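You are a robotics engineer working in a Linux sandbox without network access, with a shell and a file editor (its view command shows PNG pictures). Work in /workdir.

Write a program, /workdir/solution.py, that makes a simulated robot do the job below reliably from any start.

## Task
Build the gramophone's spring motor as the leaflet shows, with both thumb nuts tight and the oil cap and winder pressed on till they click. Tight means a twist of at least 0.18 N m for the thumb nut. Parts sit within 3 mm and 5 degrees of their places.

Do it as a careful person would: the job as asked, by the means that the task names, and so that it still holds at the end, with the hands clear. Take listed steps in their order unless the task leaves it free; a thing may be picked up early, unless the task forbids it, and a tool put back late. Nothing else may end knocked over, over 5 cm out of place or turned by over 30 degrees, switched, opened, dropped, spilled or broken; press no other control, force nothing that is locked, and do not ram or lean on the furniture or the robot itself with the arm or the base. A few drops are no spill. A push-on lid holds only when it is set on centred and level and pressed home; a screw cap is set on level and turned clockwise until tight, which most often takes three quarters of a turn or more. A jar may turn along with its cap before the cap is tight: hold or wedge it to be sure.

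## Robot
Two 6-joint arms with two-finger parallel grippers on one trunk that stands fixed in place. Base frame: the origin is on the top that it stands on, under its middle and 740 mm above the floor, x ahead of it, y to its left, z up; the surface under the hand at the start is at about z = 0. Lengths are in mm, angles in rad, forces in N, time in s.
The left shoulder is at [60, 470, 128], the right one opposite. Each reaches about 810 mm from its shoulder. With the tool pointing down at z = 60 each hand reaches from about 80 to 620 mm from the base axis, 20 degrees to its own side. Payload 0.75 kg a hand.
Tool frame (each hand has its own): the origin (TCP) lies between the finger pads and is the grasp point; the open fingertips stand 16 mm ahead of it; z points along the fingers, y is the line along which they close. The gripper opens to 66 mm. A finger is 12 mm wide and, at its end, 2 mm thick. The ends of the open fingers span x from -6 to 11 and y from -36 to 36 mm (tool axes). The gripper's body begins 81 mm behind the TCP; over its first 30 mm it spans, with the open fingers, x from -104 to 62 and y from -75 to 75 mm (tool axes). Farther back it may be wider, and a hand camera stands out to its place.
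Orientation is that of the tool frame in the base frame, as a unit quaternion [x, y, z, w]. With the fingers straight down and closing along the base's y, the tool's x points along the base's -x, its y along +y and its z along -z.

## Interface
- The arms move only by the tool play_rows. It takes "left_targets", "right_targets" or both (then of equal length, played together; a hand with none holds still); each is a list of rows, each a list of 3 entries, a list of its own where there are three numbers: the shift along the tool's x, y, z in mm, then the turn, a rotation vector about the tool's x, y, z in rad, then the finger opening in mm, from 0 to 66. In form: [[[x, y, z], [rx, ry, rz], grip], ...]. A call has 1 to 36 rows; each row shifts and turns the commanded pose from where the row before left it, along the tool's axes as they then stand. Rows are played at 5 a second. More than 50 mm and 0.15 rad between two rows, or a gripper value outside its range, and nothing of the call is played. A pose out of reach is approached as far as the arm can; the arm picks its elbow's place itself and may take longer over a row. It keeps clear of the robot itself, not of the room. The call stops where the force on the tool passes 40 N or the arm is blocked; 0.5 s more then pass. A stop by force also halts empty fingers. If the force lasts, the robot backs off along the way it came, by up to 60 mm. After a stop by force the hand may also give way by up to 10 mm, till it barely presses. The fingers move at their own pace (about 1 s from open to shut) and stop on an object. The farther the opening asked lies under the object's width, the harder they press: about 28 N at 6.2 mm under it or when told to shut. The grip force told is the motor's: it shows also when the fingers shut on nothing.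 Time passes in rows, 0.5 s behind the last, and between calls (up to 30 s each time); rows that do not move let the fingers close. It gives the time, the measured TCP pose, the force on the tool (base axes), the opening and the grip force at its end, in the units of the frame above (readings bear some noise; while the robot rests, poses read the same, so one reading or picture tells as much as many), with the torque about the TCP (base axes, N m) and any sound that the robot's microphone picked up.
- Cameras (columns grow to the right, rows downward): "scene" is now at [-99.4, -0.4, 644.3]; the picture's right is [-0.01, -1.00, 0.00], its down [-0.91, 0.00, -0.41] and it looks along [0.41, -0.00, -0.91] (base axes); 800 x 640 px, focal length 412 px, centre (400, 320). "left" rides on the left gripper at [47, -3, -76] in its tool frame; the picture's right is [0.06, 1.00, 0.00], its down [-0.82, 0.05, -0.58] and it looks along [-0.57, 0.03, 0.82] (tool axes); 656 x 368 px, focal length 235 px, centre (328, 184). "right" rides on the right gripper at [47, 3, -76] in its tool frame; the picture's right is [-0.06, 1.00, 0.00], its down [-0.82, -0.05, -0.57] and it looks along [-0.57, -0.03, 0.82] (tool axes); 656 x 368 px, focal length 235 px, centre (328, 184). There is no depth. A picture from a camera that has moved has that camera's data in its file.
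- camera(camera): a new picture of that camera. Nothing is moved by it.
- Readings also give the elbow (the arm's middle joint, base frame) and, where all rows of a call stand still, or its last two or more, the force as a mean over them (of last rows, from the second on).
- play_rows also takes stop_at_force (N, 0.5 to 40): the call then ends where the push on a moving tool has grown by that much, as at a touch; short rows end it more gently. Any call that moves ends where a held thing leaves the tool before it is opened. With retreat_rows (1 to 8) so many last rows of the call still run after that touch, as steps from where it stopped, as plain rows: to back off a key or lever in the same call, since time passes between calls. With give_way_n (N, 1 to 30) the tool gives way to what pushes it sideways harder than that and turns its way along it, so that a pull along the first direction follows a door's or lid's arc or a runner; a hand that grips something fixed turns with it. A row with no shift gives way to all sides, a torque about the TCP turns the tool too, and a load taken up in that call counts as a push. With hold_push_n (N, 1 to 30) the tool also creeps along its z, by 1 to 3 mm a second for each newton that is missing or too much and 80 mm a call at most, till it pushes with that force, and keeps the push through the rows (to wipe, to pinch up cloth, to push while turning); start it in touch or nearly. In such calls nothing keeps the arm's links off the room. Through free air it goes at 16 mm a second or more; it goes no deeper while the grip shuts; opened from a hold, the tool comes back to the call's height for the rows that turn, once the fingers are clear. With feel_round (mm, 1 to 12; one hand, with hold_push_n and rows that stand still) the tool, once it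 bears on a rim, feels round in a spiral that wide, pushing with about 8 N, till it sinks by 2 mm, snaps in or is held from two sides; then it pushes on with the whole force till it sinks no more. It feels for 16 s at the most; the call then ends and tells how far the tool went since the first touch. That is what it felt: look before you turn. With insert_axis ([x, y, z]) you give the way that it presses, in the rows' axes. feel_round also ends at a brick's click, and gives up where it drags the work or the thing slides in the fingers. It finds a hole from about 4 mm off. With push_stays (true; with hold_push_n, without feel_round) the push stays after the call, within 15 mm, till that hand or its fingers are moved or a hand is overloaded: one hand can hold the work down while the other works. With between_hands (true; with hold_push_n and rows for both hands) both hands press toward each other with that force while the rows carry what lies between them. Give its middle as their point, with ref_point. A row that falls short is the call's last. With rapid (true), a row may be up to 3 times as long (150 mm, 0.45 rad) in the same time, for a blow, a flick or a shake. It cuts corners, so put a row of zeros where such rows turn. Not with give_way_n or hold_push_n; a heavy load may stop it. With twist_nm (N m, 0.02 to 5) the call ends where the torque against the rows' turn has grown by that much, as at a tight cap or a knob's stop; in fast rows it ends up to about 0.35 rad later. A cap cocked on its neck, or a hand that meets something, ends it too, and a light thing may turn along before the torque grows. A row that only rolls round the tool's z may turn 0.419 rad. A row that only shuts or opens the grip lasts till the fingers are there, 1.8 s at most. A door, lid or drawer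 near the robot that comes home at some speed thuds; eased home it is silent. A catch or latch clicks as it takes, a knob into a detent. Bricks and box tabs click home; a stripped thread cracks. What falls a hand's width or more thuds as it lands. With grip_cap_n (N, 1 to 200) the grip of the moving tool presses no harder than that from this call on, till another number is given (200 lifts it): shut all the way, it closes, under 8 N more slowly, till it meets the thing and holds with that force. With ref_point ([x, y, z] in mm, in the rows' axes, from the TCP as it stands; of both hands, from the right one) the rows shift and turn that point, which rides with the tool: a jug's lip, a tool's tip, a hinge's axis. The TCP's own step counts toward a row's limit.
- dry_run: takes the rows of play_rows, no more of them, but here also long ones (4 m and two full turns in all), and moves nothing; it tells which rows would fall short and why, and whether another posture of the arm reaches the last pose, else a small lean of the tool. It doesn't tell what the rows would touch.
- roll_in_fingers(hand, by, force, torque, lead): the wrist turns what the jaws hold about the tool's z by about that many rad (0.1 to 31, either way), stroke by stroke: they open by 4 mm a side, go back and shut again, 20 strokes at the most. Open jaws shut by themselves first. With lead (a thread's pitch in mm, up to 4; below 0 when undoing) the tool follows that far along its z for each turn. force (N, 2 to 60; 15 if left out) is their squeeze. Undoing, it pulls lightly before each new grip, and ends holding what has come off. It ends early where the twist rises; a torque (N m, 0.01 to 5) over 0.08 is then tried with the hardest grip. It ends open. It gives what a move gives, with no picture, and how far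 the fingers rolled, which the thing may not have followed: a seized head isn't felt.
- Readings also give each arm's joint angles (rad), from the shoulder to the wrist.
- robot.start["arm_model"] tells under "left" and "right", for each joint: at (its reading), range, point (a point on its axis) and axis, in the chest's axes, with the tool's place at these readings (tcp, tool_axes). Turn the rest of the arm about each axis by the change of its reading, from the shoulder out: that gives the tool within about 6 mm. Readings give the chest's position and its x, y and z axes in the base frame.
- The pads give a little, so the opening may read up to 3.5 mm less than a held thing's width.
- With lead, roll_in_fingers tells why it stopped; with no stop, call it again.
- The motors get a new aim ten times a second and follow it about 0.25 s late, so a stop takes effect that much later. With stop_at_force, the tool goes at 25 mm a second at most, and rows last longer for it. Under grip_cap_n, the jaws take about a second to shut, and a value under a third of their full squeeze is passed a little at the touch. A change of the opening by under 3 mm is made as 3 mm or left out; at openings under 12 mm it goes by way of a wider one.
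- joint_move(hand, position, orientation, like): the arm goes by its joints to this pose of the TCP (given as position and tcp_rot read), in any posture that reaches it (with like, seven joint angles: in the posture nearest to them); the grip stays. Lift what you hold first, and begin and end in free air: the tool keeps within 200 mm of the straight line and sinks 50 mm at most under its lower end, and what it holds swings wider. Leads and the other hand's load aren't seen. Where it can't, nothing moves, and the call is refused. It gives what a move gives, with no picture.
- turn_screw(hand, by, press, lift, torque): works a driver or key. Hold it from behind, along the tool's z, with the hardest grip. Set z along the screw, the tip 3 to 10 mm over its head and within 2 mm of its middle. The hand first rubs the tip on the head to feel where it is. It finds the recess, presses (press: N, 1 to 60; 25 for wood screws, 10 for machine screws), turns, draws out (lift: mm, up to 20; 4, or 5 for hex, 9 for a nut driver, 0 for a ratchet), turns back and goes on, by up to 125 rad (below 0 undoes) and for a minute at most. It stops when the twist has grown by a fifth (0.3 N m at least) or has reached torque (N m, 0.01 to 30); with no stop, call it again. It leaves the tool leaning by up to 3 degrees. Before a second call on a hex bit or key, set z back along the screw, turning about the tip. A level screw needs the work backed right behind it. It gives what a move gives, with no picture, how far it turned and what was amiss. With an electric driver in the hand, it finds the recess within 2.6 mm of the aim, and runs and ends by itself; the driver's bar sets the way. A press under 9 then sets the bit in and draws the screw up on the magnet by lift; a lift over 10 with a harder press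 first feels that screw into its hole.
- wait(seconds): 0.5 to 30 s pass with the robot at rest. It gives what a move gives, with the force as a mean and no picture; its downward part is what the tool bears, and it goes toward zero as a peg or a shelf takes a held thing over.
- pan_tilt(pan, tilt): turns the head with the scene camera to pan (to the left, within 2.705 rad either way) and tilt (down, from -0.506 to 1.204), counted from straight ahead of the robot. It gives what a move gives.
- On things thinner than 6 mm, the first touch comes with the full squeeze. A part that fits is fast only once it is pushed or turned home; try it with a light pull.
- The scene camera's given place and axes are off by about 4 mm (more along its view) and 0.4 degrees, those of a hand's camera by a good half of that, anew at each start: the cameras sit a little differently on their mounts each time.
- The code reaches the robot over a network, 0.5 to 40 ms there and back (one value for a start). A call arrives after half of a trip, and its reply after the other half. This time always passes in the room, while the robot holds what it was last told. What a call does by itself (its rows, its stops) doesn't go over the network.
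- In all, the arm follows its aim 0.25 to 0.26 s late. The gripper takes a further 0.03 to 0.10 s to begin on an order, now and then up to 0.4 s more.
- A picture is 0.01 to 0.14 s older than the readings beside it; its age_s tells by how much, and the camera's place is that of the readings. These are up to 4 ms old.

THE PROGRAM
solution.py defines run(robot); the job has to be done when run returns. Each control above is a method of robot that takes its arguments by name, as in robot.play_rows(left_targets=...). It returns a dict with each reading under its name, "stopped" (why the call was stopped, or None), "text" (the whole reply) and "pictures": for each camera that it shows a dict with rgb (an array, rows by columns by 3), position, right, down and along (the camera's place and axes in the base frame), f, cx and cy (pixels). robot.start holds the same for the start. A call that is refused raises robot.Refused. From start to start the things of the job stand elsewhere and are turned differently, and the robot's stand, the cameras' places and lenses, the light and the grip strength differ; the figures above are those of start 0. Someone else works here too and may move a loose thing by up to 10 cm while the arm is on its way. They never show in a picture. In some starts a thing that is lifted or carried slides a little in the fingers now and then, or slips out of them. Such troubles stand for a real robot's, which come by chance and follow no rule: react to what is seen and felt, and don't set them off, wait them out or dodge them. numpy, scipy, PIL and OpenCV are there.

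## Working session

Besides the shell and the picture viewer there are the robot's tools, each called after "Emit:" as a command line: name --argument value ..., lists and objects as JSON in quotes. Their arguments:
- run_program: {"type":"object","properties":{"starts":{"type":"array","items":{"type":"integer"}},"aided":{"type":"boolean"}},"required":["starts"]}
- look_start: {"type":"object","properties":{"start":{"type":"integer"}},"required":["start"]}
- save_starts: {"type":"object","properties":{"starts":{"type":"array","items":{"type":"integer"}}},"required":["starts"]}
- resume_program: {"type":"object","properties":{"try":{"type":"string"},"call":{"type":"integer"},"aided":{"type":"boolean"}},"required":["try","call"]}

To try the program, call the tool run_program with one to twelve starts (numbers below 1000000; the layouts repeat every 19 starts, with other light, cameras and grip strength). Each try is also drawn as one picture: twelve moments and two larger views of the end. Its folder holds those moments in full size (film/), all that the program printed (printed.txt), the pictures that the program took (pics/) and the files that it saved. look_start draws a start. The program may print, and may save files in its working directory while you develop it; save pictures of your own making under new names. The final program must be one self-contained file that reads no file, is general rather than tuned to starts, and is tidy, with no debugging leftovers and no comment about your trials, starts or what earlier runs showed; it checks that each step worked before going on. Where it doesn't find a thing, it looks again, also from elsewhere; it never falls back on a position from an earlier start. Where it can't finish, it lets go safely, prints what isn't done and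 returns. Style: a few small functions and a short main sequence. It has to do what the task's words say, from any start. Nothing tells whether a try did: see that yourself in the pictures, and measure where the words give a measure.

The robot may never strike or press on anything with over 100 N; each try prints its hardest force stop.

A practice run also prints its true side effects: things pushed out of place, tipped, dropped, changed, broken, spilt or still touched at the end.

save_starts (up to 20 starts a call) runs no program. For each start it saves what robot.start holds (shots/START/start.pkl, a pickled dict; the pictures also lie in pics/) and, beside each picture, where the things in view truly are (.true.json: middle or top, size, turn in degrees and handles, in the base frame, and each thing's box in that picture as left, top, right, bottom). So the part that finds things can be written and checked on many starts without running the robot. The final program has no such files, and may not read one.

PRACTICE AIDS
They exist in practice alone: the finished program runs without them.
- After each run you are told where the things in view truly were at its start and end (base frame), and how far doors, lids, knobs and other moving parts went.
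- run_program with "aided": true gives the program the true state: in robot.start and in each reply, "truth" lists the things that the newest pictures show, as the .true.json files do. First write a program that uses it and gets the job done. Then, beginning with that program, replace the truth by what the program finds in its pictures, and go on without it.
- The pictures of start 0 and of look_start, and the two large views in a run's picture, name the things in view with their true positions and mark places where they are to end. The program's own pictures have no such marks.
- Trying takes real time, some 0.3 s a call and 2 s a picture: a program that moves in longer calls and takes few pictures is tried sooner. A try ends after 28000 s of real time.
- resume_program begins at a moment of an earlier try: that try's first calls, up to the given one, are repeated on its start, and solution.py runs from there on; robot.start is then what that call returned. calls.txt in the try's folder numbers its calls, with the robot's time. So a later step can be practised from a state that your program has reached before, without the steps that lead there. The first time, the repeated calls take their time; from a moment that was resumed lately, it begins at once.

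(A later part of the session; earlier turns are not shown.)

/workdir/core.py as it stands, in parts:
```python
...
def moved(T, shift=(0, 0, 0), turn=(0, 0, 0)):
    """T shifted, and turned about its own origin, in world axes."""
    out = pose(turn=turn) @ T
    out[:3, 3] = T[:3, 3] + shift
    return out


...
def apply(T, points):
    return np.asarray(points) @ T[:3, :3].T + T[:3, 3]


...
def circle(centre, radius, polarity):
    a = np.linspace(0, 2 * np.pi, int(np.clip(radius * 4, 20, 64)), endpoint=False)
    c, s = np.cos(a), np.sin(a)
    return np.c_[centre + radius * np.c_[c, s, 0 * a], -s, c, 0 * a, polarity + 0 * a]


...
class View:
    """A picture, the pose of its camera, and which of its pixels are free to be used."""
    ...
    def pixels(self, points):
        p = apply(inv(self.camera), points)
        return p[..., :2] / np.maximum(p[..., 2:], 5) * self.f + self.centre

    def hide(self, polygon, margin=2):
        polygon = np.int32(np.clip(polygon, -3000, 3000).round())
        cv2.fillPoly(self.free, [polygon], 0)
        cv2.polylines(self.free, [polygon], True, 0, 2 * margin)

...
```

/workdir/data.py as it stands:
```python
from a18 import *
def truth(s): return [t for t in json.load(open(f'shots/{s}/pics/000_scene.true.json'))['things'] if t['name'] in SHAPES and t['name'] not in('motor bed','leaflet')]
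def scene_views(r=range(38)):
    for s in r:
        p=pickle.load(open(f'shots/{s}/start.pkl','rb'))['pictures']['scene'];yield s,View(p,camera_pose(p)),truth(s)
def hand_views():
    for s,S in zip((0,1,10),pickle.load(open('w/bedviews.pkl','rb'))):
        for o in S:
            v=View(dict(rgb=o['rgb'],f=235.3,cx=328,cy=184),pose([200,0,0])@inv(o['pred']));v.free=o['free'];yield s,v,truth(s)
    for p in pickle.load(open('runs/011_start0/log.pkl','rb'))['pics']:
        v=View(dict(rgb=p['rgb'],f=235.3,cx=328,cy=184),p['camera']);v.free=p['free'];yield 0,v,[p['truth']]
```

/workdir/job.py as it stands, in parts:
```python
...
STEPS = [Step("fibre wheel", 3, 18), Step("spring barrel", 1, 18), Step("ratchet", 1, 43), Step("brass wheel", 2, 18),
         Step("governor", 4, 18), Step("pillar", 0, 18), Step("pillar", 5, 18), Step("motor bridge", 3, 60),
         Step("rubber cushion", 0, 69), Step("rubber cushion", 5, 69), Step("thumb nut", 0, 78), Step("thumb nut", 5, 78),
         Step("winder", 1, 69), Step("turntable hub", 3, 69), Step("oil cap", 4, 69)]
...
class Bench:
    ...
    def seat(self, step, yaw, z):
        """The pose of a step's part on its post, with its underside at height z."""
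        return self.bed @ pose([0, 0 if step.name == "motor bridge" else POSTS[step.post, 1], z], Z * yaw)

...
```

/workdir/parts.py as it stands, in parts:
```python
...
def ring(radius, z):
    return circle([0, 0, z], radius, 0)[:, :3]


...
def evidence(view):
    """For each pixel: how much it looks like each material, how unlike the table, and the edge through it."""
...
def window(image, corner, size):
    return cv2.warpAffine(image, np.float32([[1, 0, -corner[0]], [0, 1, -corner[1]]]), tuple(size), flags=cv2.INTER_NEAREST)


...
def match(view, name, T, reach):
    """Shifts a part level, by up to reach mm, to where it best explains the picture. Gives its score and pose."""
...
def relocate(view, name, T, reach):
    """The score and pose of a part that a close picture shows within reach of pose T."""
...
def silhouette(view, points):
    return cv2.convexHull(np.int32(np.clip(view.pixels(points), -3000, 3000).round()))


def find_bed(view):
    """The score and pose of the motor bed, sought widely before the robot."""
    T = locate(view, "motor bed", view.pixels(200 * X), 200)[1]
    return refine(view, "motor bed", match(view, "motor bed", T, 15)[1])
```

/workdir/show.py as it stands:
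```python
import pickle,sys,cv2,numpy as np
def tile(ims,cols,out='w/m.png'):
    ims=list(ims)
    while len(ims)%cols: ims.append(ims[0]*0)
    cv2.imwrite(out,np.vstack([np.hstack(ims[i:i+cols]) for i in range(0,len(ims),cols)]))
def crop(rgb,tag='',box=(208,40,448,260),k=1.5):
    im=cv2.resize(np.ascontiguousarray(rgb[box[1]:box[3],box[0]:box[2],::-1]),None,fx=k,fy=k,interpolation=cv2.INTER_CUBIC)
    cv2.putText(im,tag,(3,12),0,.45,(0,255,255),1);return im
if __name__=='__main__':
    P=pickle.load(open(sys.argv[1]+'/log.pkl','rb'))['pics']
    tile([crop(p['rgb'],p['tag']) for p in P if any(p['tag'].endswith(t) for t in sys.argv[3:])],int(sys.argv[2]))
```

View /workdir/w/m.png

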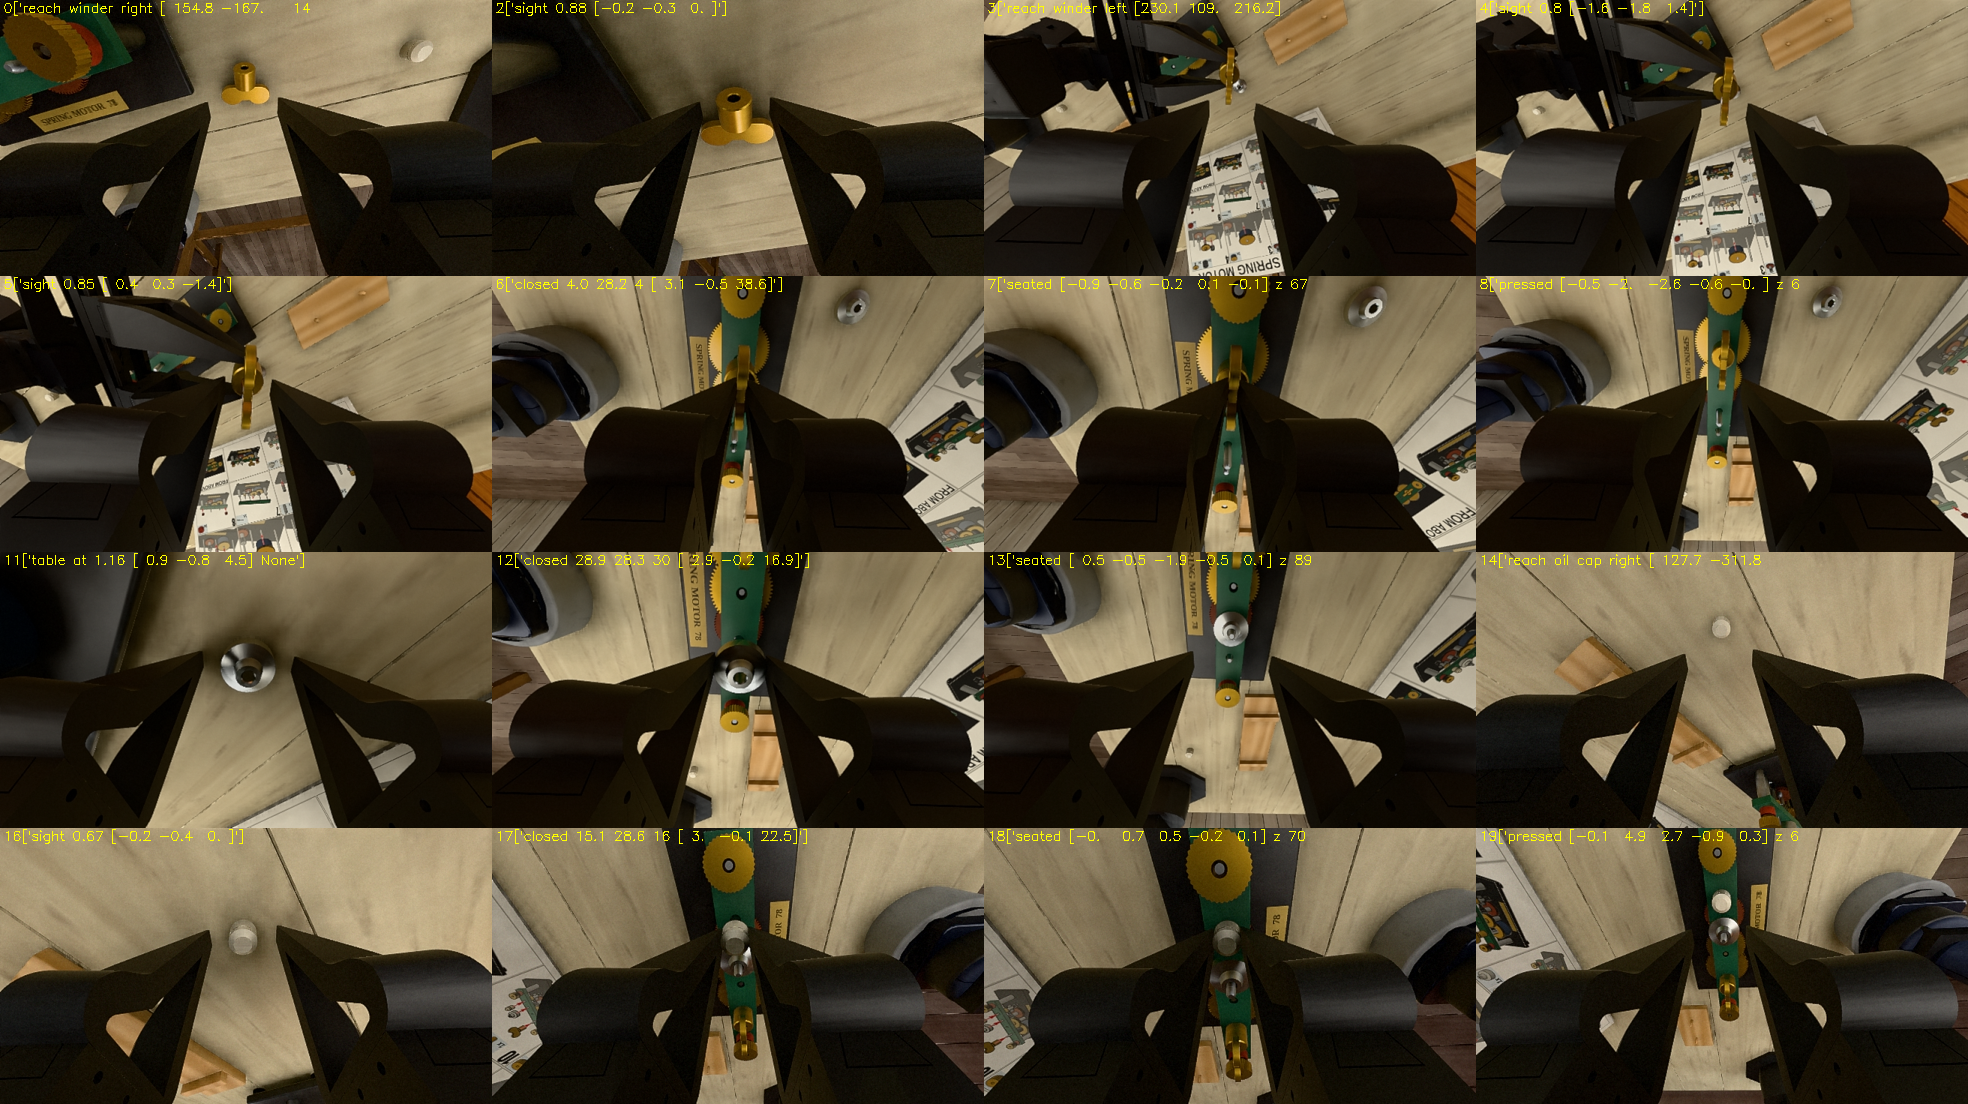

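```bash
cd /workdir && cat > b5.py <<'E'
from data import *
from job import *
from show import *
import glob
np.set_printoptions(precision=1, suppress=True, linewidth=200)
def V(p):
  v=View(dict(rgb=p['rgb'],f=235.3,cx=328,cy=184),p['camera']);v.free=p['free'].copy();return v
for run,k0 in (('016_start0',0),('017_start0',8),('018_start0',12),('016_start8',0)):
  P=pickle.load(open(f'runs/{run}/log.pkl','rb'))['pics'];b=pickle.load(open(sorted(glob.glob(f'runs/{run}/state*'))[0],'rb'));k=k0
  for i,p in enumerate(P):
    if p['tag'].startswith("['closed") and p['tool'][2,3]<170 and abs(p['tool'][0,3]-b.bed[0,3])<10:
      st=STEPS[k];v=V(p)
      for s in STEPS[:k]: v.hide(silhouette(v,apply(b.seat(s,1.57,s.seat),CLOUDS[s.name]))[:,0])
      v.hide(silhouette(v,apply(b.seat(st,1.57,POSTS[st.post,2]+14),CLOUDS[st.name]))[:,0])
      T,info,found=fit(v,b.bed,bed_outline,[4,4,.3,.001,.001,.02]);T6,_,f6=fit(v,b.bed,bed_outline,[4,4,3,.01,.01,.02])
      top=POSTS[st.post]
      j=next(j for j in range(i+1,len(P)) if j+1==len(P) or P[j+1]['tag'].startswith("['reach"));w=V(P[j]);S=b.seat(st,1.57,st.seat)
      sc,M=relocate(w,st.name,S,12)
      print(st.name[:9],p['side'][0],(apply(T,top)-apply(b.bed,top))[:2],round(found,2),apply(T6,top)-apply(b.bed,top),round(f6,2),'| after',round(sc,2),gap(S,M)[:2],np.array([match(w,st.name,moved(S,Z*z),2)[0]*100 for z in (0,4,8,16)]).round());k+=1
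E
python b5.py
cat > b6.py <<'E'
from data import *
from job import *
from show import *
np.set_printoptions(precision=1, suppress=True, linewidth=200)
ims=[];E=[]
for s,v,ts in scene_views(range(38)):
    v.maps=evidence(v);bed=find_bed(v)[1];E.append(bed[:2,3])
    if s<12:
        c=np.int32(v.pixels(np.array([0,0,30.])));k=4;im=cv2.resize(v.rgb[...,::-1],None,fx=k,fy=k,interpolation=cv2.INTER_CUBIC)
        for q in v.pixels(ring(45,45)): cv2.circle(im,tuple(np.int32((q+.5)*k)),1,(0,0,255),-1)
        ims.append(window(im,(c-45)*k,(90*k,70*k)))
tile(ims,6);E=np.array(E);print(E[:,0]-200,E[:,1])
E
python b6.py
```

```text
fibre whe l [ 0.8 -0.1] 1.0 [ 0.8 -0.   0.6] 1.0 | after 0.56 [1.2 0.4] [56. 60. 64. 52.]
spring ba l [ 0.2 -0.1] 0.92 [ 0.3 -0.1  0.1] 0.92 | after 0.52 [ 0.4 -2.1] [55. 66. 77. 78.]
ratchet l [ 0.2 -0.1] 0.96 [ 0.1 -0.2  0.1] 0.96 | after 0.57 [ 0.8 -0.8] [57. 55. 53. 45.]
brass whe l [0.7 0.2] 0.98 [0.6 0.  0.4] 0.97 | after 0.53 [-0.1 -1.7] [54. 56. 59. 57.]
governor l [ 1.2 -0.3] 1.0 [ 1.1 -0.4  0.6] 1.0 | after 0.59 [ 1.5 -1. ] [58. 60. 59. 43.]
pillar l [-0.  -0.5] 0.98 [-0.  -0.6 -0. ] 0.97 | after 0.58 [0.5 0.2] [59. 58. 57. 32.]
pillar r [0.2 0.4] 1.0 [ 0.2  0.4 -0.2] 1.0 | after 0.42 [ 0.4 -0.6] [42. 43. 42. 29.]
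motor bri r [ 0.1 -0.2] 1.0 [ 0.1 -0.1  0.1] 1.0 | after 0.54 [ 0.1 -0.9] [42. 42. 37. 30.]
rubber cu l [ 0.  -0.2] 0.96 [-0.2 -0.4 -0.3] 0.97 | after 0.78 [ 0.2 -0.7] [78. 77. 76. 67.]
rubber cu r [0.2 0.2] 0.98 [ 0.2  0.2 -0.2] 0.98 | after 0.82 [0.2 0.4] [83. 82. 81. 64.]
thumb nut l [-0.1 -0.4] 0.96 [-0.2 -0.7 -0. ] 0.96 | after 0.83 [-1.7  0.3] [83. 79. 74. 48.]
thumb nut r [0.2 1.2] 0.96 [ 0.2  1.2 -0.3] 0.96 | after 0.84 [0.3 1.2] [84. 80. 75. 53.]
winder l [-0.8  1.3] 0.96 [-0.9  1.3  0. ] 0.97 | after 0.85 [-1.   0.2] [85. 85. 81. 61.]
turntable l [0.3 1. ] 0.99 [0.2 1.2 0.2] 0.99 | after 0.52 [0.1 0.7] [52. 54. 53. 27.]
oil cap r [-0.6  1. ] 1.0 [-0.5  0.8  0.4] 1.0 | after 0.77 [-0.3  1.7] [77. 77. 77. 68.]
fibre whe l [ 0.3 -0.1] 0.97 [ 0.4 -0.1  0.8] 0.98 | after 0.53 [ 0.  -0.4] [54. 58. 61. 59.]
spring ba l [0.3 0.4] 0.92 [0.2 0.3 0.6] 0.92 | after 0.5 [ 0.1 -2.3] [53. 57. 63. 66.]
ratchet r [ 0.3 -0.4] 0.98 [ 0.  -0.  -0.1] 1.0 | after 0.59 [0.8 0.8] [60. 58. 57. 47.]
brass whe r [0.3 0.1] 0.96 [ 0.2  0.5 -0.1] 0.96 | after 0.48 [ 0.5 -0. ] [48. 51. 52. 45.]
governor l [ 0.7 -0.1] 1.0 [ 0.7 -0.3  0.9] 0.99 | after 0.61 [ 0.2 -1.1] [57. 57. 57. 43.]
pillar l [ 0.2 -1.9] 0.74 [ 0.2 -2.7  0.3] 0.92 | after 0.58 [-0.5 -0. ] [59. 59. 58. 32.]
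pillar r [-0.3  0.1] 0.99 [-0.2  0.1 -0.3] 0.99 | after 0.43 [0.7 0.7] [44. 45. 45. 40.]
motor bri r [ 0.3 -0.1] 0.99 [0.1 0.1 0.2] 1.0 | after 0.52 [-0.4 -1. ] [44. 43. 38. 30.]
[-3.2  3.3 -7.2 -1.3 -3.   2.3 -0.6  4.9  4.7  1.3  2.3 -8.2  0.9 -3.8 -2.5  2.3 -2.8  2.1 -0.4 -4.3  3.5 -2.9 -1.1  4.2  9.8 -5.6  8.3 -9.8 -0.6 -0.4 -5.4 -6.5 -2.7 -1.6 -0.8  0.5 -1.6  5.7] [  -2.     1.   100.1    4.5   -2.4   -1.    52.     2.1    4.7   -3.5    1.7   -6.3   48.  -108.7   -2.9   -0.1    4.     4.5   -7.    -0.7    1.7  102.4    0.8    7.9    4.5   50.7   -2.2    2.1
    0.3   -7.    -5.    53.6 -105.3   -1.2   -1.6    1.3    3.6   -3.1]
```

View /workdir/w/m.png

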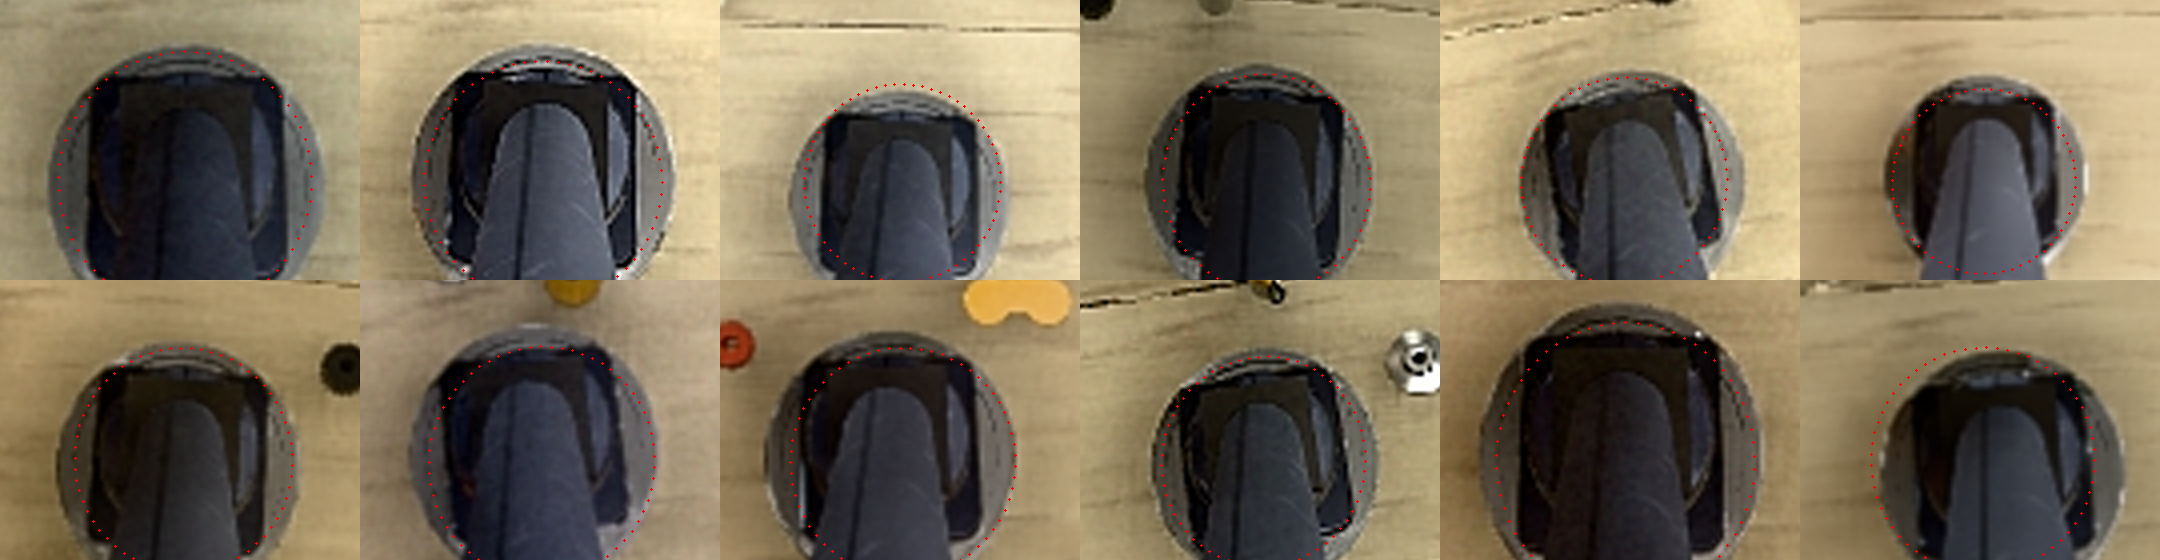

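```bash
cd /workdir && python - <<'E'
import json,glob
from show import *
for s in (9,28):
  for f in glob.glob(f'shots/{s}/**/*.true.json',recursive=True):
    t=json.load(open(f));t=t if isinstance(t,list) else list(t.values())[0]
    print(s,f[-22:],[(x['name'],x['centre']) for x in t if x['name'] in('ratchet',)],len(t))
tile([pickle.load(open(f'shots/{s}/start.pkl','rb'))['pictures']['scene']['rgb'][60:560,:,::-1] for s in (9,28)],2)
E
```

```text
Traceback (most recent call last):
  File "<stdin>", line 6, in <module>
TypeError: 'float' object is not iterable
```

View /workdir/w/m.png

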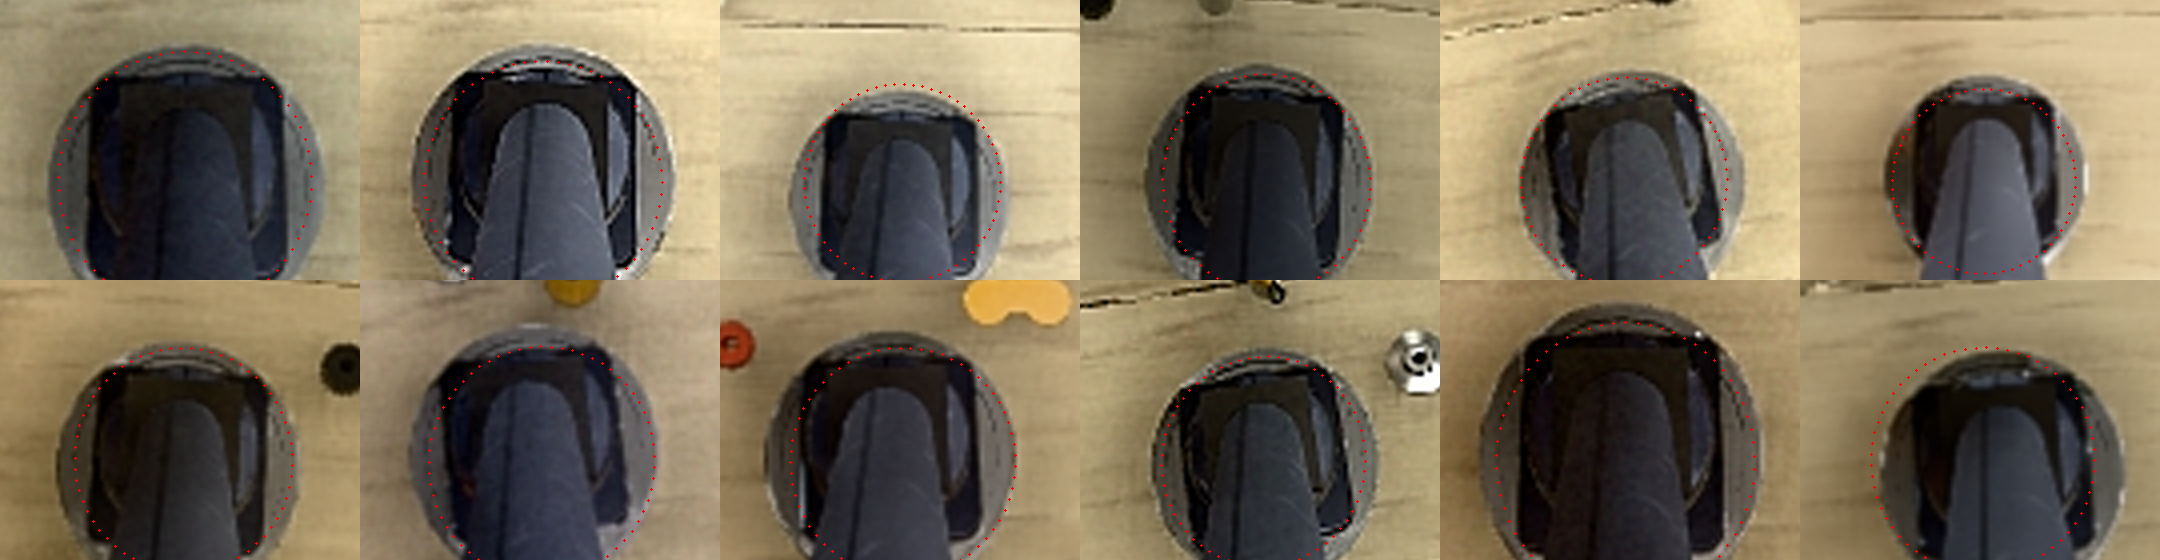

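```bash
cd /workdir && python - <<'E'
import json,glob
from show import *
for s in (9,28):
  for f in glob.glob(f'shots/{s}/**/*.true.json',recursive=True):
    t=json.load(open(f));t=[v for v in t.values() if isinstance(v,list) and v and isinstance(v[0],dict)];t=t[0] if t else []
    print(s,f[-22:],[(x['name'],x['centre']) for x in t if x['name'] in('ratchet',)],len(t))
tile([pickle.load(open(f'shots/{s}/start.pkl','rb'))['pictures']['scene']['rgb'][60:500,:,::-1] for s in (9,)],1)
E
```

```text
9 cs/000_scene.true.json [] 16
9 cs/000_right.true.json [] 16
9 ics/000_left.true.json [] 16
28 cs/000_scene.true.json [] 16
28 cs/000_right.true.json [] 16
28 ics/000_left.true.json [] 16
```

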